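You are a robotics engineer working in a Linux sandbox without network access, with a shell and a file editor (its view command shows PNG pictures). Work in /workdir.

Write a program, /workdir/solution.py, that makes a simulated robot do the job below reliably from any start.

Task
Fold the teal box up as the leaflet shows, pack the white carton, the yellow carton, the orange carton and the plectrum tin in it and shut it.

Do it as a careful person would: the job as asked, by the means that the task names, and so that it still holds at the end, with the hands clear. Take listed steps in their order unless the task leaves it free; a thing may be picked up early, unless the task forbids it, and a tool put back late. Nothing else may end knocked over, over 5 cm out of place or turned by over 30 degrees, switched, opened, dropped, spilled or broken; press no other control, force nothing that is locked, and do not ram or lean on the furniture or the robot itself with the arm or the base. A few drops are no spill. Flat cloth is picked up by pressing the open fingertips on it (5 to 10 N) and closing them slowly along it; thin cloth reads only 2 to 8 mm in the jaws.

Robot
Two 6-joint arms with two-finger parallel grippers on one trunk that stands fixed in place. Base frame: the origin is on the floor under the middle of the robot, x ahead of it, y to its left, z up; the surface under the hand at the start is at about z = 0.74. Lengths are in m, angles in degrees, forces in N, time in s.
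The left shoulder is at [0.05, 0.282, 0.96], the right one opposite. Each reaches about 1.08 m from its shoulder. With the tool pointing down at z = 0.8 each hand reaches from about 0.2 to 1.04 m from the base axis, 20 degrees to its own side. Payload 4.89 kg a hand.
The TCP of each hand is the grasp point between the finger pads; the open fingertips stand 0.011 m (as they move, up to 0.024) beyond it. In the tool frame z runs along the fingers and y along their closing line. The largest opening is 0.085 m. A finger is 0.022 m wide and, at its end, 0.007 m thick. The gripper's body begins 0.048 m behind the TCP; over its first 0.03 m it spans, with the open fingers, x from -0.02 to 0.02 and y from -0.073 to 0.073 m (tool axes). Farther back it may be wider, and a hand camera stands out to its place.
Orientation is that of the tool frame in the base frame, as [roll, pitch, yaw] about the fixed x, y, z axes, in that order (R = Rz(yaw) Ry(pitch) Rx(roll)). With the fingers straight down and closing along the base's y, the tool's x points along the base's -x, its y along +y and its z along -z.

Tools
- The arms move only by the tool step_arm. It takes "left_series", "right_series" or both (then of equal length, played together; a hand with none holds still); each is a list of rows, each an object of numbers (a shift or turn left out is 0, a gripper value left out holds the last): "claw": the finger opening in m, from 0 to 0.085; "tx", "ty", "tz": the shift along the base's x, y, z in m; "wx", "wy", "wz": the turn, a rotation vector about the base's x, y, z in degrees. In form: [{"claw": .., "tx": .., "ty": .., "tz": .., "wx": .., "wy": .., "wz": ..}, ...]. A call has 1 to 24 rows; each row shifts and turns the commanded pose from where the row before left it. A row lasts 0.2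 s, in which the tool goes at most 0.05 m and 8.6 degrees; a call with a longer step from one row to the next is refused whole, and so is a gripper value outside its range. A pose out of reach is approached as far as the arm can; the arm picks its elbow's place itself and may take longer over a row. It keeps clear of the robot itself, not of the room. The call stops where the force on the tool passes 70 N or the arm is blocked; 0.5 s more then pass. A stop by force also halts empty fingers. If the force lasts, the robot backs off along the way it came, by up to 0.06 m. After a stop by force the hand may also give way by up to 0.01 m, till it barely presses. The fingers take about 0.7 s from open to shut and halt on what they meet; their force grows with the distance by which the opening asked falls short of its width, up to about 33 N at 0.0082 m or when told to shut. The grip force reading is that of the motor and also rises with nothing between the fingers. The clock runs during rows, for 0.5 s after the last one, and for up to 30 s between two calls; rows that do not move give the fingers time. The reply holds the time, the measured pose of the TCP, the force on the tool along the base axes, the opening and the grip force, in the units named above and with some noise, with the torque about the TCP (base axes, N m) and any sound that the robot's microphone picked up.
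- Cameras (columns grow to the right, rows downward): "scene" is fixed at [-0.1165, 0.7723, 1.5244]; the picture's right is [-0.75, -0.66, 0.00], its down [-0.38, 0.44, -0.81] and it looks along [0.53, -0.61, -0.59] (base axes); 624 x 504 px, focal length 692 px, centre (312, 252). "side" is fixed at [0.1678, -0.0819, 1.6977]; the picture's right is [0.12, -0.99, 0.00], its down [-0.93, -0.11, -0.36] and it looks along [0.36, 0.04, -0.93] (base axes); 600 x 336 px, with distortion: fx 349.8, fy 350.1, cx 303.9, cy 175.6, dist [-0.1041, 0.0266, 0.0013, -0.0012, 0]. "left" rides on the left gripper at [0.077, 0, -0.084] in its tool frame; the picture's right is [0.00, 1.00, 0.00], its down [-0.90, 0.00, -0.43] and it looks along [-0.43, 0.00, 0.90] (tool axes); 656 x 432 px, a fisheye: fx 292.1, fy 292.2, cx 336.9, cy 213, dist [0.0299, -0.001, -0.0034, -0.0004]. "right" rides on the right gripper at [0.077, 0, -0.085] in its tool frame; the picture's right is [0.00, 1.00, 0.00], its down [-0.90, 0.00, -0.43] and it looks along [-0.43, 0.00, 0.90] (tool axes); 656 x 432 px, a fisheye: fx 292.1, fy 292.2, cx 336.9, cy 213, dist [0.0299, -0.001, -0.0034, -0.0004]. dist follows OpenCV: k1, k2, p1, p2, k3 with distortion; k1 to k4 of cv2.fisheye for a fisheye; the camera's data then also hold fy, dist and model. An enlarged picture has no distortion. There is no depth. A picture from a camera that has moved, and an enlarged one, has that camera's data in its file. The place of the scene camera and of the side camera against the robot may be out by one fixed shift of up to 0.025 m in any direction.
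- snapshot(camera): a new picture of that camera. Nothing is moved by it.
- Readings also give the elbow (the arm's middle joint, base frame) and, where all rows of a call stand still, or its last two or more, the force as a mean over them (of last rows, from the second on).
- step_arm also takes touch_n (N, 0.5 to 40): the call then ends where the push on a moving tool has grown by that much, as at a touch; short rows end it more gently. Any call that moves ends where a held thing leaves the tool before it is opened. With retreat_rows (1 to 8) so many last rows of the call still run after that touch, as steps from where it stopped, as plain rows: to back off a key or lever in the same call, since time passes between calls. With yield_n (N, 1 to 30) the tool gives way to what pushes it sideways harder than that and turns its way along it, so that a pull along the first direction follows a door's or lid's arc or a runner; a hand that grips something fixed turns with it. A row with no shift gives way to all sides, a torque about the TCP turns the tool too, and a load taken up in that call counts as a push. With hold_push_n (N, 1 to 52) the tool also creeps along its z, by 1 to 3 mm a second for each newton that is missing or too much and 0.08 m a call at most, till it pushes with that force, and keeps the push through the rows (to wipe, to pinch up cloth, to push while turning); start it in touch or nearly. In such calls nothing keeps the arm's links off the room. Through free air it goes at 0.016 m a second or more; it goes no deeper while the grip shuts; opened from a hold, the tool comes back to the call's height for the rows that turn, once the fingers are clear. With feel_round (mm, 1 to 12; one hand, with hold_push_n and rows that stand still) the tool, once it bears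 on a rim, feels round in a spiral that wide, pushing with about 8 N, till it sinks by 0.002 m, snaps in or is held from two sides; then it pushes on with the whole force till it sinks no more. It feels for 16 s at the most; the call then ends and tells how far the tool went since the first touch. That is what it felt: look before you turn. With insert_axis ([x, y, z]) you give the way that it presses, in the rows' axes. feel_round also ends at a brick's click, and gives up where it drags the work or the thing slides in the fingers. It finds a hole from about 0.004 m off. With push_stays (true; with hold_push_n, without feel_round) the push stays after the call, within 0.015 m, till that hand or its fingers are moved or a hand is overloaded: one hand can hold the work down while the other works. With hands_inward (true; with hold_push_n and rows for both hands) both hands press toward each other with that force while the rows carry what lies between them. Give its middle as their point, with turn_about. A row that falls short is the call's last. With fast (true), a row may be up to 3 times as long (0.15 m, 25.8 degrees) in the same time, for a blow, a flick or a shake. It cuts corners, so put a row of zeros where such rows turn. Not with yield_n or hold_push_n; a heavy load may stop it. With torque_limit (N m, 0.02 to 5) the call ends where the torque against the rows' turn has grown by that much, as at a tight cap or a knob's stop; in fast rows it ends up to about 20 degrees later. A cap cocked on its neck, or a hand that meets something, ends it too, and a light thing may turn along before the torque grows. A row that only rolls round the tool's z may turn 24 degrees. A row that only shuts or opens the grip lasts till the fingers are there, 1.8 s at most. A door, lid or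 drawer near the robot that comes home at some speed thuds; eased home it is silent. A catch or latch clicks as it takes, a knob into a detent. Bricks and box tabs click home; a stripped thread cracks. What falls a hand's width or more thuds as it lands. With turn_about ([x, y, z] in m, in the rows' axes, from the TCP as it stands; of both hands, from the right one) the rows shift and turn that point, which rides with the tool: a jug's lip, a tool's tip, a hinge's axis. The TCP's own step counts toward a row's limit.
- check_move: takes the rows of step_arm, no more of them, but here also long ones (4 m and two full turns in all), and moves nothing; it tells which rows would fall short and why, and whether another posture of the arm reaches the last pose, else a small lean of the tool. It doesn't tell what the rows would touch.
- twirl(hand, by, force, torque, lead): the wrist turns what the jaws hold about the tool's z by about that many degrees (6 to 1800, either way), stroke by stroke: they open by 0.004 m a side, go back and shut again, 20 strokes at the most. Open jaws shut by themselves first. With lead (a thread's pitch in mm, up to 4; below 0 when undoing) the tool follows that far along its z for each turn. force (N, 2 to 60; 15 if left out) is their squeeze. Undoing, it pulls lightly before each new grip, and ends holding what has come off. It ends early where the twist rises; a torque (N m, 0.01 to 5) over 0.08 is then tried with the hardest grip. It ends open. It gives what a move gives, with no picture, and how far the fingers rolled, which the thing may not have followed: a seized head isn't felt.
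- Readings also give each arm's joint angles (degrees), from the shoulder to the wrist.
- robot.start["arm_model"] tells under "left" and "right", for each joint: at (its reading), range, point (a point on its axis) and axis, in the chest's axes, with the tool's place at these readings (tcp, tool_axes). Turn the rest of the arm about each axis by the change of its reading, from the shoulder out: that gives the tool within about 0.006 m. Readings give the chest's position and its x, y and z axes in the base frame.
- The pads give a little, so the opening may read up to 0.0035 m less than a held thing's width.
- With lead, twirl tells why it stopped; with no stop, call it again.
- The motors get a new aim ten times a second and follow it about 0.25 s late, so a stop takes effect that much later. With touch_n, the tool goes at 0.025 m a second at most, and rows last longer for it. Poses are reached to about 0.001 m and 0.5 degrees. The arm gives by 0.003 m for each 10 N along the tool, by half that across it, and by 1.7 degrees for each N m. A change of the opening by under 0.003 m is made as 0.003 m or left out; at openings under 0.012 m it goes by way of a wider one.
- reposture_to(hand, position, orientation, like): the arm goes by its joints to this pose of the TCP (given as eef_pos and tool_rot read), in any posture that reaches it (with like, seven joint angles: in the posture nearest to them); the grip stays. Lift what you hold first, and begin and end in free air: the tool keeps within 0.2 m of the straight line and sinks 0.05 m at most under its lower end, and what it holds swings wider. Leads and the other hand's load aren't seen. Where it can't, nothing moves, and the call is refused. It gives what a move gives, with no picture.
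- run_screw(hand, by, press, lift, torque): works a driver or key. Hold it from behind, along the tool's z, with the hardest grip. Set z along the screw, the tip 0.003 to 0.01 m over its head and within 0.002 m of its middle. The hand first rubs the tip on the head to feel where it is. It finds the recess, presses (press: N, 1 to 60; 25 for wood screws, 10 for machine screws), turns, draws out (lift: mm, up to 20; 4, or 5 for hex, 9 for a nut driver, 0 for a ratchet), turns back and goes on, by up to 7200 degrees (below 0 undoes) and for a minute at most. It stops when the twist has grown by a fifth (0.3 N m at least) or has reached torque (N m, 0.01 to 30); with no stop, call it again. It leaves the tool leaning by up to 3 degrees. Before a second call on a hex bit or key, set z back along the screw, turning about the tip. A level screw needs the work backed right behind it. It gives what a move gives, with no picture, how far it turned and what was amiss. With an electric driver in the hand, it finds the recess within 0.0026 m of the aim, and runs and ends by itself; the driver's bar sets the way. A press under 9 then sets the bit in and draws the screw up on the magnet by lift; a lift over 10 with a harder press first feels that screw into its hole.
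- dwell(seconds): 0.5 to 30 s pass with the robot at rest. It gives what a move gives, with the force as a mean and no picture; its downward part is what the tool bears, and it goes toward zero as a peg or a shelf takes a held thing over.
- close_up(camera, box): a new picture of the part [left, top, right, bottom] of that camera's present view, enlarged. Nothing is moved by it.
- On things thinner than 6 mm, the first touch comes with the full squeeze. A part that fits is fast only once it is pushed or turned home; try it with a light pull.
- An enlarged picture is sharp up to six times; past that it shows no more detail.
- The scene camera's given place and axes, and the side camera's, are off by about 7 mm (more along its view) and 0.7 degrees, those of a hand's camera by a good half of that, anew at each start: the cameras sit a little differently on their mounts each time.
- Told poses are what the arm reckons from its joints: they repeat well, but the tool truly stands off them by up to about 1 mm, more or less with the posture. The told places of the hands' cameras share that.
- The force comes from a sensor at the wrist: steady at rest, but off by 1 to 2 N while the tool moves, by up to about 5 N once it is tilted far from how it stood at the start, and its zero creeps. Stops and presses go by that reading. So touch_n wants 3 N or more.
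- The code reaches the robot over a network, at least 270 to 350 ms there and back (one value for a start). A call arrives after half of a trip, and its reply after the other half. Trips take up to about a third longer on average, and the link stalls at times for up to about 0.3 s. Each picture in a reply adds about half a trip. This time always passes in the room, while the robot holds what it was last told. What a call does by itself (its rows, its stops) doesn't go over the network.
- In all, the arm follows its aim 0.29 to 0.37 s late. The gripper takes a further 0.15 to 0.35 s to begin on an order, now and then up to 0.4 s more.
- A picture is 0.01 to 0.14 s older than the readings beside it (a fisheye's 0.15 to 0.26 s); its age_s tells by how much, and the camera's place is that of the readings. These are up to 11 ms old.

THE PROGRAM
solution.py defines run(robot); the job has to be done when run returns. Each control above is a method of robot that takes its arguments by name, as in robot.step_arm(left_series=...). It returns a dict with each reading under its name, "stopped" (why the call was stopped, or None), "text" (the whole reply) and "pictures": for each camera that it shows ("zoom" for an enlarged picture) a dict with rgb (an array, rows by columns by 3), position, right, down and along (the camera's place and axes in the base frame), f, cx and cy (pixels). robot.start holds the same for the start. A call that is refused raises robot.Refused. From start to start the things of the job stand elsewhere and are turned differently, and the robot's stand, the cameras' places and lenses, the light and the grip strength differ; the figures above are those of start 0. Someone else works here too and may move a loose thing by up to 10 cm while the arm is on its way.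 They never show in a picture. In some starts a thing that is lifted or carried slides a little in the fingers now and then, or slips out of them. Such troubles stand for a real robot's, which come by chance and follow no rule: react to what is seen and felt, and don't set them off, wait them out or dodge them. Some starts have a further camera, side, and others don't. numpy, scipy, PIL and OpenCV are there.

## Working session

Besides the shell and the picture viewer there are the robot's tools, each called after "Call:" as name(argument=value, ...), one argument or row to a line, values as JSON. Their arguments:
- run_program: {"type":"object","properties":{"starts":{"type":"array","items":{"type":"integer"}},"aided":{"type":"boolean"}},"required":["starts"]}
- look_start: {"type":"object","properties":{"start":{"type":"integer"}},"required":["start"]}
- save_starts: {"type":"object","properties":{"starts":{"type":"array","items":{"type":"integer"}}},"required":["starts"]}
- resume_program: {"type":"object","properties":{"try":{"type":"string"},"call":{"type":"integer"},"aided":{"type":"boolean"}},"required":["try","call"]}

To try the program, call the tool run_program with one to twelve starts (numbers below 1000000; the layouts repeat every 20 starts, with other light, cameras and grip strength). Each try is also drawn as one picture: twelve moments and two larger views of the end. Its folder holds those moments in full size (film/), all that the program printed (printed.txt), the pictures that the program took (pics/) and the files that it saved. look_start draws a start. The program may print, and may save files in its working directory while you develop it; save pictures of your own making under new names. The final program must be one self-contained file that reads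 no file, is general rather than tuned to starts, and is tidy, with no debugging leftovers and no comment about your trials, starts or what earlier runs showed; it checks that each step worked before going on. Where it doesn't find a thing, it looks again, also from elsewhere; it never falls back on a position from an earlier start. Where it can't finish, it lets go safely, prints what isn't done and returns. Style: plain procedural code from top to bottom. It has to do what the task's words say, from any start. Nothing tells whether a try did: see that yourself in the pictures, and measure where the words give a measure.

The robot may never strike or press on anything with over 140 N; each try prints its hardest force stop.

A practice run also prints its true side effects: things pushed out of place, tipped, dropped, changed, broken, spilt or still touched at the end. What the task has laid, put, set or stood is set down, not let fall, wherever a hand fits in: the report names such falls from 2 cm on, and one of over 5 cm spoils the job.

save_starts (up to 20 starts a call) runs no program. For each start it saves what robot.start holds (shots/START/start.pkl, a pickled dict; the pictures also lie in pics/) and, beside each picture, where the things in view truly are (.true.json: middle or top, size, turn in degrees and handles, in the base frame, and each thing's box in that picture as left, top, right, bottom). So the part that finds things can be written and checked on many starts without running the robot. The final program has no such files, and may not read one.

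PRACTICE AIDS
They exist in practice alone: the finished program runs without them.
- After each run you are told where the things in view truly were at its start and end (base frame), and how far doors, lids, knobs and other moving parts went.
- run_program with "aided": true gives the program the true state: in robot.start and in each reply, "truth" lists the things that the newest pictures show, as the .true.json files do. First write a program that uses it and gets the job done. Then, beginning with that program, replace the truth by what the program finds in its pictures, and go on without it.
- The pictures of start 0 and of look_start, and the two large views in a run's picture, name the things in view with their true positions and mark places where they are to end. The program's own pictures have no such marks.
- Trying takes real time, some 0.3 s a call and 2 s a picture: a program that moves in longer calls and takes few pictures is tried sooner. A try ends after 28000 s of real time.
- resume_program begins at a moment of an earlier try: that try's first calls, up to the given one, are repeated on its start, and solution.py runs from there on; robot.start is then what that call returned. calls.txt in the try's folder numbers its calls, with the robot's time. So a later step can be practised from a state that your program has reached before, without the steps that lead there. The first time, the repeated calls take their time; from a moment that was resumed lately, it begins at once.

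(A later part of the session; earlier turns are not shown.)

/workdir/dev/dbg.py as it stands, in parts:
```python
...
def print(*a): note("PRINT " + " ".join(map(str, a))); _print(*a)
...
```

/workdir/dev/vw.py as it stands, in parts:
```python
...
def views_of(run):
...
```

```bash
cd /workdir; cat dev/fold.py
```

```text
# ---------------------------------------------------------------- holding and shifting the box

def retire(hand, ahead=30):
    """Lifts a hand to its place beside the box, from where its camera overlooks it."""
    s = side_of(hand)
    go(hand, risen(hand), spot(world([0, 0, 0]) + [ahead, -150 * s, 160], attitude(-90 * s, 20, -90 * s), 60), still=1)
    S["aim"][hand] = measured(hand) + (60,)


def stand_aside(hand):
    go(hand, risen(hand), spot(world([0, 0, 0]) + [-20, -270 * side_of(hand), 190], attitude(180), 36), still=1)
    S["aim"][hand] = measured(hand) + (36,)


def press_on(hand, point, against=None, push=30):
    """Sets the fingertips on the box and leaves them pressing. The push leans a little against the coming pull."""
    axis = -UP - [0.15, 0, 0] + (0 if against is None else 0.15 * heading(against + S["box"]["yaw"]))
    near = (point[0] + 12 * UP,) + point[1:]
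    go(hand, risen(hand), above(near, 80), near, slowly(5, (point[0] + UP,) + point[1:]))
    go(hand, S["aim"][hand], still=4, hold_push_n=push, push_stays=True, insert_axis=axis.tolist())
    S["aim"][hand] = shifted(hand, 0.45 * push * axis)


def hold(hand, x, y, against=None, opening=60, camera=None, lean=20, watch=30):
    """Holds the card down with one hand, and sights the box afresh with the other."""
    settle()
    retire(other(hand), watch)
    if S["holding"].get(hand) != (x, y):
        R = attitude(outward(hand) if camera is None else camera, lean, outward(hand))
        press_on(hand, tip([x, y, 3 + 9 * sind(lean)], R, opening), against)
        S["holding"][hand] = x, y
    sight_box(other(hand))
    if np.linalg.norm(local(fingertips(hand)) - [x, y, 5]) > 10:
        raise Snag("the holding fingers are not where they belong")


def slide_path(box, station):
    """Poses (x, y, yaw) that take the box to a station; it turns where it stays clear of the leaflet."""
    turn = wrapped(station[2] - box["yaw"])
    keys = [(box["x"], box["y"], box["yaw"], 0), (*station[:2], box["yaw"] + turn, 0)]
    keys = np.array([(x - 45 * sind(yaw), y + 45 * cosd(yaw), yaw) for x, y, yaw, _ in keys])
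    if abs(turn) > 40:
        x = min(keys[1, 0], S["table"]["leaflet"] - 245)
        keys = np.array([keys[0], (x, keys[1, 1], keys[0, 2]), (x, *keys[1, 1:]), keys[1]])
    middles = np.vstack([np.linspace(a, b, 2 + int(np.abs((b - a) / [10, 10, 3]).max())) for a, b in zip(keys, keys[1:])])
    return [(x + 45 * sind(yaw), y - 45 * cosd(yaw), yaw) for x, y, yaw in middles]


def settle():
    """Takes the box to its station: by its right side once that stands, under two spread fingertips till then."""
    for _ in range(6):
        box, station = S["box"], S["station"]
        if station is None or 10 < box["right side"] < 60:
            return
        turn = wrapped(station[2] - box["yaw"])
        if np.hypot(box["x"] - station[0], box["y"] - station[1]) < 10 and abs(turn) < 4:
            return
        if box["right side"] < 60:
            R, grip, wide, shut, creep = attitude(0 if turn > -60 else 180), np.array([108, 120, -3]), 80, 80, 0.2
        else:
            R, grip, wide, shut, creep = attitude(-90), np.array([91.5 + 35 * cosd(box["right side"]), 0, 28]), 36, 0, 0
        stand_aside("left")
        go("right", risen("right"), above(tip(grip, R, wide), 80), tip(grip + 20 * UP, R, wide), slowly(4, tip(grip, R, wide)))
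        go("right", tip(grip, R, shut), still=1)
        path, first = [], box["yaw"]
        for pose in slide_path(box, station):
            box.update(zip(("x", "y", "yaw"), pose))
            path.append(tip(grip, turned(creep * (box["yaw"] - first)) * R, shut))
        go("right", *path)
        go("right", above(path[-1][:2] + (wide,), 5), step=2, still=2)
        retire("right")
        sight_box("right")
    raise Snag("the box does not slide to its place")


# ---------------------------------------------------------------- folding

def confirm(hand, name, least, watch=30):
    retire(hand, watch)
    sight_box(hand, name)
    if S["box"][name] < least:
        raise Snag(f"the {name} stands at {S['box'][name]:.0f} degrees only")


def pushed_back(hand, out):
    return force(hand) @ heading(out + S["box"]["yaw"])


def edge_finger(hinge, out, camera):
    """Gives waypoints for the outer finger of half-open jaws: so far out from a hinge, so high."""
    R = attitude(camera, 10, out)
    finger = np.sign(R.apply([0, 1, 0]) @ heading(out))
    return lambda u, z: tip(np.array([*hinge, 0.0]) + u * heading(out) + z * UP, R, 36, finger)


def prise(hand, at, out, length, angle):
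    """Catches the free edge of a flat panel with one pad and swings it up; it then stays ajar."""
    go(hand, above(at(length + 7, 0), 75), at(length + 7, 5))
    if not go(hand, at(length + 7, -4), step=2, touch_n=4):
        raise Snag("no table under the finger")
    z = S["aim"][hand][0][2] - at(length + 7, 0)[0][2] - 0.7
    r = length - 7
    go(hand, at(length + 2, z), at(r, z), step=4)
    for _ in range(3):
        missing = 14 + S["attempt"] - pushed_back(hand, out)
        if missing < 2:
            break
        r -= missing / 2.5
        go(hand, at(r, z))
    go(hand, *[at(r * cosd(a), z + (r + 1.5) * sind(a)) for a in np.linspace(0, angle, 10)[1:]], step=8)
    if pushed_back(hand, out) < 2.5:
        raise Snag("the edge of the card got away")
    go(hand, at(length + 7, (r + 1.5) * sind(angle)), step=10)


def bend(hand, at, length, angle, seconds):
    """Gets under a panel that stands ajar and bends it over; card springs back by about two fifths."""
    r = 0.72 * length
    under = [at(length + 7, 50), at(length + 7, 4), at(length - 1, 4), at(0.82 * length, 0.3 * length), at(0.6 * length, 0.5 * length), at(0.3 * length, 0.58 * length)]
    over = [at(r * cosd(a) + 1.5 * sind(a), 1.5 + r * sind(a) - 1.5 * cosd(a)) for a in np.linspace(90, angle, 5)]
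    go(hand, *under[int(local(fingertips(hand))[2] < 50):], *over, step=10, still=5 * seconds)
    go(hand, at(-0.3 * length, 0.8 * length), at(0.3 * length, 0.9 * length), at(0.8 * length, length + 10), at(0.8 * length, 75), step=20)


def crease(hand, name, hinge, camera, length, angle, seconds=0, ajar=45):
    out = PANELS[name][2]
    at = edge_finger(hinge, out, camera)
    if S["box"][name] < 15:
        prise(hand, at, out, length, ajar)
    bend(hand, at, length, angle, seconds)


def fold_side(hand):
    s, name = side_of(hand), hand + " side"
    hold(other(hand), -40 * s, 0, outward(hand))
    crease(hand, name, (91.5 * s, 0), -90, 45, 176, 3)
    S["box"].update({name: 91, f"{hand} front ear": -41, f"{hand} back ear": -41})
    confirm(hand, name, 82)


def fold_ear(hand, end):
    """Pinches an ear and turns it round into the box. The side is kept leaning out, so the ear clears the creases."""
    s, name, e = side_of(hand), f"{hand} {end} ear", -1 if end == "front" else 1

    def pinch(side, angle, opening, height=22):
        up = np.array([s * cosd(side), 0, sind(side)])
        along = cosd(angle) * np.array([0, e, 0]) + sind(angle) * np.cross(up, [0, s, 0])
        R = Rot.from_matrix(np.column_stack([-along, np.cross(up, along), -up]))
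        return tip([91.5 * s, 56 * e, 1.5] + height * up + 38 * along, R, opening)

    hold(other(hand), -38 * s, 0, opening=0)
    first = max(0, S["box"][name])
    wide = 30 if first > 10 else 76
    go(hand, pinch(84, first, wide, 90), pinch(84, first, wide, 55), slowly(12, pinch(84, first, wide)))
    go(hand, pinch(84, first, 0), still=1)
    if gap(hand) < 1:
        raise Snag("the ear is not between the fingers")
    go(hand, *[pinch(80, a, 0) for a in np.linspace(first, 153, 21)], still=10)
    go(hand, *[pinch(80, a, 0) for a in np.linspace(153, 90, 9)[1:]], pinch(88, 90, 0), pinch(88, 90, 24), still=2)
    go(hand, pinch(88, 90, 24, 90), step=20)
    S["box"][name] = 85
    confirm(hand, name, 65)


def start_roll():
    """Creases the inner wall, which then stands up as a handle for the front wall."""
    hold("left", -42, -88, -90, opening=0, camera=-90, lean=22)
    crease("right", "inner", (15, -107.5), 0, 47.5, 100, ajar=55)
    S["box"].update(ledge=27, inner=27)
    confirm("right", "inner", 16)


def ray(a):
    """The way a panel points that lay toward the front and has been swung up by a."""
    return np.array([0, -cosd(a), sind(a)])


def raise_front():
    def pinch(wall, slope, opening, r=22):
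        return tip(np.array([15, -59, 1.5]) + 45.2 * ray(wall) + r * ray(slope), attitude(0, 90 - slope, -90), opening)

    hold("left", -48, 55, -90)
    go("right", above(pinch(0, 70, 70, 75), 110), pinch(0, 70, 70, 75), pinch(0, 70, 70))
    go("right", pinch(0, 70, 0), still=2)
    if gap("right") < 1:
        raise Snag("the inner wall is not between the fingers")
    go("right", *[pinch(a, 70 + 0.42 * a, 0) for a in np.linspace(0, 78, 7)[1:]], step=6)
    go("right", pinch(62, 96, 0), pinch(45, 85, 0), pinch(45, 85, 70), pinch(45, 85, 70, 70), step=15)
    S["box"].update(front=40, ledge=25, inner=25)
    confirm("right", "front", 30)


def on_inner_wall(x, wall, roll, r, off=0):
    """A point on the back of the inner wall and its normal, with the front wall at wall and rolled in by roll."""
    normal = ray(wall + roll - 90)
    return np.array([x, -59, 1.5]) + 45.2 * ray(wall) + 6.7 * ray(wall + roll / 2) + r * ray(wall + roll) + (1.5 + off) * normal, normal


def roll_front():
    """One hand stands the front wall up and tips the inner wall over; the other squeezes the two together."""
    def push(wall, roll, lean, r, off=0):
        (p, normal), R = on_inner_wall(32, wall, roll, r, off), attitude(-90, lean, -90, 12)
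        return tip(p + 5 * normal + R.apply([6, 0, 5]), R)

    def straddle(y, z, lean=0, slack=1):
        R = attitude(180, lean, -90, -15)
        return tip([-32, y, z], R, (y + 60.5 + slack) / cosd(lean), np.sign(R.apply([0, 1, 0])[1]))

    hold("left", -48, 55, -90)
    first = push(40, 40, 12, 22, off=12)
    go("right", above(first, 125), above(first, 90), first)
    go("right", push(45, 48, 12, 22), push(60, 52, 4, 22), push(70, 60, -8, 20), push(75, 72, -16, 19), push(78, 84, -20, 18),
       push(80, 96, -22, 18), push(83, 106, -24, 19), push(88, 118, -26, 21), step=4)
    if np.linalg.norm(force("right")) > 25:
        raise Snag("the inner wall is caught on the ears")
    go("left", risen("left"), straddle(-21, 88, 18, 12), straddle(-21, 44, 18, 12))
    go("left", straddle(-20, 36, 18, 3), straddle(-21, 28, 14), step=4, still=2)
    go("right", shifted("right", [5, -5, 30]), tip([55, -55, 70], attitude(-90, 0, 0, 14)), step=20)
    go("left", straddle(-26, 20, 8), straddle(-32, 14.5, 3), straddle(-37, 12), step=3, still=1)
    for y in (-41, -45, -49, -52):
        go("left", straddle(y, 12 - (y + 41) / 6), still=2)
    go("left", S["aim"]["left"][:2] + (0,), still=4)
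    locked = 6 < gap("left") < 13 and lock_front()
    go("left", S["aim"]["left"][:2] + (30,), still=4)
    if not locked:
        raise Snag("the tabs have not clicked into the floor")
    S["box"].update({name: 90 for name in PANELS if "side" in name or "front" in name}, ledge=80, inner=100)
    stand_aside("right")
    retire("left")
    sight_box("left")


def lock_front():
    """Presses on top of the squeezed wall, harder and harder. True once its tabs have clicked."""
    R = attitude(-90, 0, 0, 14)
    move({"left": [shifted("left", -3 * UP)], "right": [tip([55, -55, 52], R)]})
    for z in (37, 33, 29, 26):
        go("right", tip([55, -55, z], R), step=2.5, still=2)
        if S["clicks"] >= 2:
            break
    go("right", tip([55, -55, 70], R))
    return S["clicks"] >= 2


def fold_wing(hand):
    s, name = side_of(hand), hand + " wing"
    hold(other(hand), -45 * s, 160, outward(hand), watch=110)
    crease(hand, name, (87 * s, 173), -90, 38, 168, 2)
    S["box"][name] = 95
    confirm(hand, name, 85, 110)


def fold_flap():
    """The flap is bent less than square: its spring against the front wall is what keeps the lid shut."""
    hold("left", -45, 160, 90, lean=24, watch=110)
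    crease("right", "flap", (42, 212), 0, 36.5, 126, 1)
    S["box"]["flap"] = 55
    confirm("right", "flap", 42, 110)


def raise_back():
    """Lifts lid and back wall by a wing; they then stay half up."""
    def pinch(wall, opening, depth=14):
        return tip(np.array([86, 59, 1.5]) + 103 * ray(180 - wall) + depth * ray(90 - wall), attitude(-90, wall - 30, -90), opening)

    hold("left", -35, -22, opening=0, camera=-90, lean=15, watch=110)
    go("right", pinch(0, 36, 75), pinch(0, 36))
    go("right", pinch(0, 0), still=1)
    if gap("right") < 1:
        raise Snag("the wing is not between the fingers")
    go("right", *[pinch(a, 0) for a in np.linspace(0, 88, 12)[1:]], step=12, still=10)
    go("right", *[pinch(a, 0) for a in np.linspace(88, 52, 6)[1:]], step=12)
    go("right", pinch(52, 36), still=1)
    go("right", pinch(52, 36, 75))
    S["box"]["back"] = 41
    confirm("right", "back", 30)


def shut_lid():
    """The rear finger swings the lid over while the front finger tucks the flap in behind the front wall."""
    def rear(p, lean, opening):
        R = attitude(0, lean, -90)
        return tip(p, R, opening, np.sign(R.apply([0, 1, 0])[1]))

    def behind(wall, off=0):
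        return rear([30, 60.5 + 153 * cosd(wall) + off, 153 * sind(wall) - 14], 0, 80)

    def on_lid(angle, r):
        return np.array([30, 60, 46.5]) + r * ray(90 - angle) + 1.5 * ray(180 - angle)

    def tuck(angle, flap, opening=None):
        p = on_lid(angle, 72)
        d = p - (on_lid(angle, 108) - 1.5 * ray(180 - angle) + 23 * ray(90 - angle - flap) + 1.5 * ray(180 - angle - flap))
        return rear(p, np.degrees(np.arctan2(d[2], d[1])), opening or np.linalg.norm(d))

    retire("right")
    sight_box("right")
    press_on("left", tip([-58, -59, 51], attitude(-90, 20, -90, -24)), push=25)
    S["holding"]["left"] = -58, -59
    sight_box("right")
    first = behind(36, 12)
    go("right", risen("right", 160), above(first, 160), first)
    go("right", *[behind(a) for a in (40, 50, 60, 70, 80)], step=12)
    gently("right", *[rear(on_lid(a, r), lean, 80) for a, r, lean in ((10, 88, 0), (25, 82, -4), (40, 76, -12))], tuck(55, 35, 80), step=5)
    gently("right", *[tuck(55, 35, opening) for opening in (74, 68, 62)], tuck(56, 35), tuck(56, 60), step=2, still=2)
    gently("right", tuck(57, 78), tuck(59, 95), tuck(62, 112), step=2, still=2)
    gently("right", tuck(68, 110), tuck(74, 106), step=3)
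    gently("right", rear(on_lid(75, 72), 10, 50), rear(on_lid(76, 72), 3, 62), rear(on_lid(77, 72), 0, 75), step=2, still=1)
    gently("right", rear(on_lid(85, 74), 0, 75), rear(on_lid(91, 76), 0, 75), step=4, still=5)
    stand_aside("left")
    go("right", risen("right", 110), step=10, still=5)
    S["box"].update(back=88, lid=93, flap=86)
    confirm("right", "lid", 84)
```

```bash
cd /workdir; cat dev/job.py; cat dev/mk.py dev/dbg.py dev/vw.py dev/lg.sh
```

```text
# ---------------------------------------------------------------- handling the cartons and the tin

def width_of(name):
    return 48 if name == TIN else 32


def height_of(name):
    return 16 if name == TIN else 20


def core_of(name, at, yaw):
    """Points along a thing's middle; it reaches half its width beyond them."""
    return at[:2] + np.outer([0] if name == TIN else [-29, -15, 0, 15, 29], heading(yaw)[:2])


def room(points, name):
    """Distance from these points to the nearest thing other than that one."""
    return min(np.linalg.norm(points[:, None] - core_of(n, t["at"], t["yaw"]), axis=2).min() - width_of(n) / 2 for n, t in S["things"].items() if n != name)


def grip_heading(name):
    """Where the camera points when the jaws stand across a thing."""
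    thing = S["things"][name]
    if name != TIN:
        return 180 + wrapped(thing["yaw"], 180)
    return max((180, 210, 150, 240, 120, 270), key=lambda a: min(30, room(thing["at"][:2] + np.outer([-38, 38], heading(a + 90)[:2]), name)))


def pick_up(hand, name):
    thing, wide, first = S["things"][name], width_of(name) + 16, grip_heading(name)

    def at(height, opening=wide):
        return spot(thing["at"] + height * UP, attitude(first + wrapped(grip_heading(name) - first, 180)), opening)

    go(hand, risen(hand, 110), above(at(35), 110), at(35), still=1)
    for _ in range(4):
        moved = sight_thing(hand, name)
        go(hand, above(at(35), 75 if moved > 20 else 0), at(35), still=1)
        if moved < 3:
            break
    else:
        raise Snag("it does not lie still")
    gently(hand, at(-12), step=5, limit=5)
    go(hand, at(-12, width_of(name) - 3), still=2)
    S["load"] = hand, name
    check_load()
    go(hand, at(18, width_of(name) - 3), step=12)


def put_down(hand, name, at, camera, route):
    """Carries what a hand holds along a route of fingertip places and sets it down with its top at at."""
    R, opening = attitude(camera), S["aim"][hand][2]
    go(hand, *[spot(p, R, opening) for p in route], step=25, still=1)
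    check_load()
    held = {"at": fingertips(hand) + 12 * UP, "yaw": camera} if name == TIN else sight_held(hand, name)
    twist = turned(wrapped(camera - held["yaw"], 180))
    p = at + twist.apply(fingertips(hand) - held["at"])
    go(hand, spot([*p[:2], route[-1][2]], twist * R, opening))
    go(hand, slowly(5, spot(p + 8 * UP, twist * R, opening)), spot(p - 6 * UP, twist * R, opening), step=2, touch_n=4)
    if fingertips(hand)[2] > p[2] + 8:
        raise Snag("it met something on the way down")
    let_go()
    S["things"][name].update(at=at, yaw=camera)
    go(hand, spot(at + 55 * UP, R, width_of(name) + 8), step=15, still=1)
    if sight_thing(hand, name) > 10:
        raise Snag("it does not lie where it was put")


def let_go():
    hand, name = S["load"]
    S["load"] = None
    go(hand, S["aim"][hand][:2] + (width_of(name) + 8,), still=2)
    go(hand, shifted(hand, 25 * UP), step=12)


def hand_for(name):
    return "left" if S["things"][name]["at"][1] > S["box"]["y"] else "right"


def clearance(name, at, yaw, y):
    """How far a thing at that place is from the work: the strip round y, and all that the blank slides over."""
    core, outline = core_of(name, at, yaw), np.vstack([points[::2] for points, _ in RIMS.values()])
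    swept = np.vstack([turned(a).apply(outline)[:, :2] + [u, v] for u, v, a in slide_path(S["box"], (S["station"][0], y, -90))[::2]])
    return min(abs(core[:, 1] - y).min() - 174, np.linalg.norm(core[:, None] - swept, axis=2).min() - 10) - width_of(name) / 2


def in_the_way(y):
    return [name for name, thing in S["things"].items() if clearance(name, thing["at"], thing["yaw"], y) < 0]


def move_aside(name):
    if S["attempt"]:
        hunt(name)
    thing, table, hand = S["things"][name], S["table"], hand_for(name)
    stand_aside(other(hand))
    pick_up(hand, name)
    places = [np.array([x, y, S["box"]["z"] + height_of(name)]) for x in np.arange(max(table["edge"] + 80, 380), min(table["leaflet"] - 130, 680), 20)
              for y in np.arange(-440, 441, 20) if (y - S["box"]["y"]) * side_of(hand) < 0]
    for place in sorted(places, key=lambda p: np.linalg.norm(p - thing["at"])):
        if room(core_of(name, place, 0), name) > width_of(name) / 2 + 35 and clearance(name, place, 0, S["station"][1]) > 20:
            return put_down(hand, name, place, 180, [place + 18 * UP])
    raise GiveUp(f"there is no free place for the {name}")


def lies_at(name, x):
    thing = S["things"][name]
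    askew = 0 if name == TIN else abs(wrapped(thing["yaw"] - S["box"]["yaw"] - 90, 180))
    return np.linalg.norm((local(thing["at"]) - [x, 3, 0])[:2]) < 8 and askew < 8


def pack(name, x):
    if S["attempt"]:
        hunt(name)
    hand = hand_for(name)
    s = side_of(hand)
    stand_aside(other(hand))
    retire(hand)
    sight_box(hand)
    if lies_at(name, x):
        return
    pick_up(hand, name)
    route = [world([165 * s, 0, 38]), world([135 * s, 0, 65]), world([x, 3, 65])]
    put_down(hand, name, world([x, 3, 3 + height_of(name)]), S["box"]["yaw"] + (outward(hand) if name == TIN else -90) + 360,
             route[2 * (abs(local(fingertips(hand))[0]) < 90):])


def close_ranks():
    """Pushes the cartons together to the left, which makes room for the tin."""
    R = attitude(0)
    stand_aside("left")
    retire("right")
    sight_box("right")
    go("right", tip([75, 3, 80], R, 30), tip([75, 3, 55], R, 30))
    gently("right", tip([75, 3, 13], R, 30), step=5, limit=5)
    go("right", tip([32, 3, 13], R, 30), step=5)
    go("right", tip([40, 3, 13], R, 30), tip([40, 3, 75], R, 30))
    for name, x in zip(CARTONS, (-27, -59, 5)):
        S["things"][name]["at"] = world([x, 3, 23])
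    retire("right")
    sight_box("right")


# ---------------------------------------------------------------- the job

def look_round(places):
    """Both hands look from these fingertip places (x, y, distance to either side, height, camera, lean, toward)."""
    views = []
    for x, y, spread, height, camera, lean, toward in places:
        move({hand: [spot([x, y - spread * side_of(hand), S["box"]["z"] + height], attitude(180 + camera * side_of(hand), lean, -toward * side_of(hand)))]
              for hand in HANDS}, still=1)
        views += [look(hand) for hand in HANDS]
    return views


def survey():
    """Finds the blank, trues the hands' cameras on it, feels the table's height and finds the things to pack."""
    box = S["box"]
    move({hand: [risen(hand, 345)] for hand in HANDS})
    views = look_round([(470, 0, 190, 345, 0, 12, 0), (630, 0, 190, 345, 0, 8, 0)])
    box.update(search_box(views, {**box, "x": 550, "y": 0}, range(-180, 180, 4), (300, 350)))
    x, y, _ = world([0, 45, 0])
    views += look_round([(x - 20, y, 110, 215, 90, 0, 0), (x - 60, y, 150, 190, 0, 15, 90)])
    pose, agreement = fit_box(views, box, {"x": 30, "y": 30, "yaw": 10, "z": 5}, True, (14, 10, 6, 4, 3, 3))
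    if agreement < 0.8:
        raise Snag("the flat blank is not clearly seen")
    box.update(pose)
    upright = turned(-box["yaw"]) * attitude(180)
    go("right", tip([0, 0, 75], upright), tip([0, 0, 15], upright))
    if not go("right", tip([0, 0, -12], upright), step=1.5, touch_n=4):
        raise Snag("no table under the finger")
    box["z"] = fingertips("right")[2] - 3 + 0.3 * force("right")[2]
    go("right", risen("right"), spot([x - 60, y - 150, box["z"] + 190], attitude(180, 15, -90)), still=1)
    pose, agreement = fit_box(views + [look("right")], box, {"x": 30, "y": 30, "yaw": 10}, True, (10, 6, 4, 3, 3))
    box.update(pose)
    if fit_box([look("right")], box, {"x": 1, "y": 1}, spans=(3,))[1] < 0.8:
        raise Snag("the blank has been moved")
    S["table"] = measure_table(views[:4])
    find_things(views)


def station(near, far, wish):
    """A place for the box with that much room before and behind its middle, as near to wish as may be."""
    return max(S["table"]["edge"] + near, min(wish, S["table"]["leaflet"] - far)), S["station"][1], -90


def stand_back():
    if S["load"]:
        go(S["load"][0], shifted(S["load"][0], -70 * UP), step=3, touch_n=4)
        let_go()
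    for hand in sorted(HANDS, key=lambda h: h in S["holding"]):
        stand_aside(hand)


def insist(what, step, *arguments):
    """Runs a step till its own checks pass."""
    for S["attempt"] in range(4):
        try:
            if S["attempt"]:
                stand_back()
            return step(*arguments)
        except Snag as snag:
            print(f"Trying again to {what}: {snag}")
    raise GiveUp(f"could not {what}")


def prepare():
    insist("find the blank and the things to pack", survey)
    S["station"] = 0, 0, -90
    S["station"] = station(183, 275, 520)
    y = min(range(-50, 51, 10), key=lambda y: (len(in_the_way(y)), abs(y)))
    S["station"] = S["station"][0], y, -90
    for name in in_the_way(y):
        insist(f"move the {name} aside", move_aside, name)


def fold_tray():
    for hand in ("right", "left"):
        insist(f"fold the {hand} side", fold_side, hand)
    for hand in ("left", "right"):
        insist(f"fold the {hand} front ear", fold_ear, hand, "front")
    insist("crease the inner wall", start_roll)
    insist("raise the front wall", raise_front)
    insist("roll the front wall", roll_front)


def fold_lid():
    S["station"] = station(95, 305, 500)
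    for hand in ("left", "right"):
        insist(f"fold the {hand} back ear", fold_ear, hand, "back")
    insist("fold the right wing", fold_wing, "right")
    insist("fold the flap", fold_flap)
    insist("fold the left wing", fold_wing, "left")
    S["station"] = station(95, 250, 500)
    insist("raise the back wall", raise_back)


def fill():
    S["station"] = None
    for name, x in zip(CARTONS, (-6, -55, 43)):
        insist(f"pack the {name}", pack, name, x)
    insist("push the cartons together", close_ranks)
    insist(f"pack the {TIN}", pack, TIN, 51)


def begin(robot):
    S.update(robot=robot, reply=robot.start, holding={}, load=None, station=None, attempt=0, clicks=0, gain={}, fix={hand: np.zeros(6) for hand in HANDS},
             box={"x": 500.0, "y": 0.0, "z": 740.0, "yaw": -90.0, **dict.fromkeys(list(PANELS)[1:], 0.0)})
    S["aim"] = {hand: measured(hand) + (round(gap(hand)),) for hand in HANDS}


def run(robot):
    begin(robot)
    try:
        prepare()
        fold_tray()
        fold_lid()
        fill()
        insist("shut the lid", shut_lid)
        print("The box is folded, packed and shut.")
    except (GiveUp, robot.Refused) as reason:
        print(f"The job is not done: {reason}")
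    stand_back()
"""mk.py [final] [aided] [stop=words] [from=RUN:STEP] [exp=file]"""
import sys, glob, pickle, base64, os, ast
os.chdir('/workdir')
a = dict((x.split('=') + [True])[:2] for x in sys.argv[1:])
s = ''.join(open(f'dev/{n}.py').read() for n in ('core', 'see', 'things', 'track', 'fold', 'job'))
if 'final' not in a:
    if 'exp' in a: s += open(f"dev/{a['exp']}.py").read()
    s += open('dev/dbg.py').read() + f"AIDED = {'aided' in a}\nSTOP = {a.get('stop')!r}\n"
    if 'from' in a:
        r, k = a['from'].split(':'); d = glob.glob(f'runs/{r}*')[0]
        def states(d):
            f = open(d + '/states.pkl', 'rb'); out = []
            while True:
                try: out.append(pickle.load(f))
                except EOFError: return out
        st = states(d); x = [x for x in st if x['steps'] == int(k)][0]
        import re
        m = re.search(r'b64decode\("(.*)"\)', open(d + '/solution.py').read())
        x['first'] = st[0]['S'] if st[0]['steps'] == 1 else pickle.loads(base64.b64decode(m.group(1)))['first']
        s += f'RESUME = pickle.loads(base64.b64decode("{base64.b64encode(pickle.dumps(x)).decode()}"))\n'
        print(os.path.basename(d), 'call', x['n'], 't', x['t'], [l.strip() for l in open(d + '/calls.txt') if l.split()[0] == str(x['n'])])
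    else: s += 'RESUME = None\n'
ast.parse(s); open('solution.py', 'w').write(s)
os.system('python3 -m pyflakes solution.py 2>/dev/null | head')


# ================================================================ development hooks
import pickle, base64, sys
np.set_printoptions(precision=1, suppress=True, linewidth=200)
LOG = open("log.txt", "w")
DBG = {"truth": {}, "n": 0}
NAMES = {"front wall": "front", "wall top": "ledge", "inner wall": "inner", "back wall": "back", "lid": "lid", "lid flap": "flap", "left lid wing": "left wing", "right lid wing": "right wing"}
def note(s):
    LOG.write(s + "\n"); LOG.flush()
def caller(skip=("move", "go", "gently", "_move", "dmove", "dsight_box", "dlook", "caller", "<listcomp>")):
    f, out = sys._getframe(), []
    while f and len(out) < 2:
        if f.f_code.co_name not in skip: out.append(f.f_code.co_name)
        f = f.f_back
    return "<".join(out)
def true_box():
    T = DBG["truth"]; out = {}
    if "teal box" in T:
        b = T["teal box"]; out.update(x=1000 * b["centre"][0], y=1000 * b["centre"][1], yaw=b["yaw"])
    for n, t in T.items():
        if n.startswith("teal box ") and "now" in t:
            out[NAMES.get(n[9:], n[9:])] = t["now"]
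    return out
def short(n): return "".join(w[0] for w in n.split()).upper() if " " in n else n
class Spy:
    def __init__(s, robot): s.robot = robot; s.Refused = robot.Refused; s.start = robot.start
    def __getattr__(s, name):
        def call(**k):
            r = getattr(s.robot, name)(**k); DBG["n"] += 1
            if "truth" in r: DBG["truth"] = {t["name"]: t for t in r["truth"]}
            return r
        return call
_move, _look, _sight_box, _insist, _sight_thing, _sight_held = move, look, sight_box, insist, sight_thing, sight_held
def dmove(paths, **k):
    try: return _move(paths, **k)
    finally:
        r = S["reply"]; s = f"#{DBG['n']} t={r['t']} {caller()}"
        for h in paths:
            s += f" {h[0]} {local(fingertips(h))} err {local(measured(h)[0]) - local(S['aim'][h][0])} F {turned(-S['box']['yaw']).apply(force(h))} o {gap(h):.1f}" + (f" g {r[h + '_gripper_force']:.0f}" if r[h + '_gripper_force'] > 3 else "")
        for h in set(S["holding"]) - set(paths): s += f" | hold {turned(-S['box']['yaw']).apply(force(h))}"
        if r["stopped"]: s += " STOP " + r["stopped"][:110]
        extra = [l for l in r["text"].split("\n") if not re.match(r"(left|right)_(eef|tool|ft|opening|gripper|joint|elbow|mean|still)|(left|right) joints allow|chest|t:|stopped", l)]
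        note(s + " " + " ".join(extra)[:300])
def dlook(hand):
    v = DBG["view"] = _look(hand)
    pickle.dump(dict(n=DBG["n"], where=caller(), view={**v, "rgb": np.uint8(np.round(v["rgb"] / S["gain"][hand]))}, gain=S["gain"][hand], box=dict(S["box"]), fix=S["fix"], truth=DBG["truth"], true=true_box(), things=S.get("things"), tips=fingertips(hand)), open("views.pkl", "ab"))
    return v
def dsight_box(hand, *changed):
    before = dict(S["box"])
    if AIDED:
        v = look(hand); t = true_box(); S["box"].update(t)
        if "ledge" in t and "inner" in t: S["box"]["ledge"] = S["box"]["inner"] = (t["ledge"] + t["inner"]) / 2
        p = fit_box([v], S["box"], {"x": 8, "y": 8, "yaw": 4}, spans=(4, 3, 3))[0]
        d = np.array([p[k] - S["box"][k] for k in ("x", "y", "yaw")])
        if np.hypot(*d[:2]) < 2.5 and abs(d[2]) < 1: S["box"].update(p)
        else: note(f"   fit off {d}")
    else: _sight_box(hand, *changed)
    b, t = S["box"], true_box()
    s = f"#{DBG['n']} BOX {caller()} {np.array([b['x'], b['y'], b['yaw']])} moved {np.array([b[k] - before[k] for k in ('x', 'y', 'yaw')])}"
    if "x" in t: s += f" err {np.array([b['x'] - t['x'], b['y'] - t['y'], wrapped(b['yaw'] - t['yaw'])])}"
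    s += " " + " ".join(f"{short(k)}={b[k]:.0f}" + (f"({t[k]:.0f})" if k in t and abs(t[k] - b[k]) > 2 else "") for k in list(PANELS)[1:] if abs(b[k]) > 2 or abs(t.get(k, 0)) > 2)
    note(s)
def dthing(f):
    def g(hand, name):
        r = f(hand, name); th = r if isinstance(r, dict) else S["things"][name]; t = DBG["truth"].get(name)
        s = f"#{DBG['n']} THING {f.__name__} {name} local {local(th['at'])} yaw {th['yaw']:.0f} " + (f"score {r['score']:.2f} off {th['at'] - fingertips(hand)}" if isinstance(r, dict) else f"moved {r:.1f}")
        if t: s += f" err {th['at'] - 1000 * np.array(t['centre']) - height_of(name) / 2 * UP} {wrapped(th['yaw'] - t['yaw'], 180):.0f} tilt {t['tilt']}"
        note(s); return r
    return g
def dinsist(what, step, *a):
    DBG["steps"] = DBG.get("steps", 0) + 1
    if RESUME and DBG["steps"] <= RESUME["steps"]:
        if DBG["steps"] == RESUME["steps"]: S.update(RESUME["S"])
        elif DBG["steps"] == 1: S.update({k: v for k, v in RESUME["first"].items()})
        return
    note(f"== {DBG['steps']} {what}")
    _insist(what, step, *a)
    state = {k: v for k, v in S.items() if k not in ("robot", "reply")}
    pickle.dump(dict(steps=DBG["steps"], t=S["reply"]["t"], n=DBG["n"], S=state), open("states.pkl", "ab"))
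    if DBG["steps"] == 1: note(f"z {S['box']['z']:.1f} table {S['table']} fix {S['fix']}")
    if STOP and STOP in what: raise GiveUp("stop")
_print = print
def print(*a): note("PRINT " + " ".join(map(str, a))); _print(*a)
move, look, sight_box, insist, sight_thing, sight_held = dmove, dlook, dsight_box, dinsist, dthing(_sight_thing), dthing(_sight_held)
_run = run
def run(robot):
    if RESUME:
        DBG["n"] = RESUME["n"]
        if "left_eef_pos" not in robot.start: robot.start = robot.dwell(seconds=0.5); DBG["n"] += 1
    _run(Spy(robot))
def peek(what="", hand=None):
    r = S["robot"].snapshot(camera=hand or "scene"); t = true_box()
    note(f"#{DBG['n']} <{what}> " + " ".join(f"{short(k)}={v:.1f}" for k, v in t.items() if abs(v) > 1))
def zoom(hand, p, half):
    v = _look(hand); c = project(v, world(p)[None])[0]
    S["robot"].close_up(camera=hand, box=[int(max(0, c[0] - half)), int(max(0, c[1] - half * .66)), int(min(655, c[0] + half)), int(min(431, c[1] + half * .66))])
import pickle,glob,time,sys
from PIL import Image
exec(''.join(open(f'/workdir/dev/{n}.py').read() for n in ('core','see','things','track','fold','job')))
np.set_printoptions(precision=1,suppress=True,linewidth=200)
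def views_of(run):
    out=[]
    for d in sorted(glob.glob(f'/workdir/runs/{run}*')):
        try: f=open(d+'/views.pkl','rb')
        except FileNotFoundError: continue
        while True:
            try: out.append(dict(pickle.load(f),run=d.split('/')[-1]))
            except EOFError: break
    G={}
    for r in out:
        r['gain']=G.setdefault((r['run'],r['view']['hand']),r['gain'] if 'gain' in r else wood_gain(r['view']['rgb']))
    return out
def V(r):
    S['fix']=r['fix']; return {**r['view'],'rgb':np.float32(r['view']['rgb']*r['gain'])}
def draw(r,pose=None,matches=False,scale=1):
    S['fix']=r['fix']; v=V(r); im=cv2.resize(np.uint8(np.clip(v['rgb'],0,255)),None,fx=scale,fy=scale,interpolation=cv2.INTER_CUBIC).copy()
    if pose:
        for rim in faces(v,pose).values(): cv2.polylines(im,[np.int32(16*((project(v,rim)+.5)*scale-.5))],True,(255,0,0),1,cv2.LINE_AA,4)
        if matches:
            for p in match_outline(v,pose,matches)[2]: cv2.circle(im,tuple(np.int32(16*((p+.5)*scale-.5))),24,(255,255,0),-1,cv2.LINE_AA,4)
    cv2.putText(im,f"{r['run'][:3]}#{r['n']} {r['where']}",(5,15),0,.5,(255,255,0),1)
    return im
def sheet(ims,cols,w=None):
    if w: ims=[cv2.resize(i,(w,i.shape[0]*w//i.shape[1]),interpolation=cv2.INTER_AREA) for i in ims]
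    ims=ims+[ims[0]*0]*(-len(ims)%cols)
    Image.fromarray(np.vstack([np.hstack(ims[i:i+cols]) for i in range(0,len(ims),cols)])).save('/tmp/m.png')
if __name__=='__main__' and len(sys.argv)>2 and sys.argv[0].endswith('vw.py'):
    R={r['n']:r for r in views_of(sys.argv[1])}
    o=dict((a.split('=')+[1])[:2] for a in sys.argv[2:] if not a.isdigit())
    sheet([draw(R[int(n)],None if 'plain' in o else {**R[int(n)]['box'],**(R[int(n)]['true'] if 'true' in o else {})},int(o.get('m',0))) for n in sys.argv[2:] if n.isdigit()],int(o.get('c',3)),int(o.get('w',0)))
#!/bin/bash
# lg.sh RUN from-pattern lines
cut -c1-${4:-215} /workdir/runs/$1/log.txt | grep -v "retire<\|stand_aside" | sed 's/ STOP stopped in row \([0-9]*\).*as much as was.*/ TOUCH \1/; s/<insist//' | awk "/$2/{f=1} f" | head -${3:-40}
```

```bash
cd /workdir; cat > /tmp/a.py <<'E'
exec(open('/workdir/dev/vw.py').read())
from collections import Counter
for run in ('051','052','053','054','055','056'):
    R=views_of(run)
    print(Counter(r['run'] for r in R if r['true'] and ('hold' in r['where'] or 'confirm' in r['where'] or 'settle' in r['where'] or 'pack' in r['where'] or 'roll' in r['where'] or 'shut' in r['where'] or 'close_r' in r['where'])))
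R=views_of('054_start1')
print(' '.join(f"{r['n']}:{r['where'].split('<')[0]}<{r['where'].split('<')[-1][:9]}" for r in R))
E
python3 /tmp/a.py; ls runs | tail -30 | tr '\n' ' '
```

```text
Counter({'051_start20': 21})
Counter({'052_start20': 16})
Counter({'053_start20': 3})
Counter({'054_start5': 50, '054_start1': 40, '054_start7': 19, '054_start2': 18})
Counter({'055_start2': 1})
Counter({'056_start10': 5, '056_start12': 5, '056_start5': 5})
3:look_round<survey 4:look_round<survey 6:look_round<survey 7:look_round<survey 9:look_round<survey 10:look_round<survey 12:look_round<survey 13:look_round<survey 17:survey<insist 18:survey<insist 26:settle<hold 34:settle<hold 38:hold<fold_side 48:confirm<fold_side 53:hold<fold_side 63:confirm<fold_side 68:hold<fold_ear 76:confirm<fold_ear 80:hold<fold_ear 88:confirm<fold_ear 92:hold<start_rol 101:confirm<start_rol 105:hold<raise_fro 111:confirm<raise_fro 113:hold<roll_fron 134:roll_front<insist 141:settle<hold 145:hold<fold_ear 153:confirm<fold_ear 157:hold<fold_ear 165:confirm<fold_ear 169:hold<fold_wing 178:confirm<fold_wing 180:hold<fold_flap 189:confirm<fold_flap 194:hold<fold_wing 204:confirm<fold_wing 209:hold<raise_bac 218:confirm<raise_bac 221:pack<insist 223:sight_thing<g 231:hunt<pack 234:pack<insist 236:sight_thing<g 242:sight_held<g 248:sight_thing<g 251:pack<insist 253:sight_thing<g 259:sight_held<g 265:sight_thing<g 268:pack<insist 270:sight_thing<g 276:sight_held<g 282:sight_thing<g 285:close_ranks<insist 291:close_ranks<insist 294:pack<insist 296:sight_thing<g 307:sight_thing<g 309:shut_lid<insist 312:shut_lid<insist 324:confirm<shut_lid
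037_start29 037_start31 037_start32 037_start35 037_start38 038_start20 039_start20 040_start20 040_start25 041_start20 042_start20 043_start20 044_start20 045_start20 046_start20 047_start20 048_start20 049_start20 050_start20 051_start20 052_start20 053_start20 054_start1 054_start2 054_start5 054_start7 055_start2 056_start10 056_start12 056_start5 
```

```bash
cd /workdir; python3 dev/vw.py 054_start1 53 68 101 113 134 153 169 178 194 209 218 324 plain c=3 w=656
```

```text
(no output)
```

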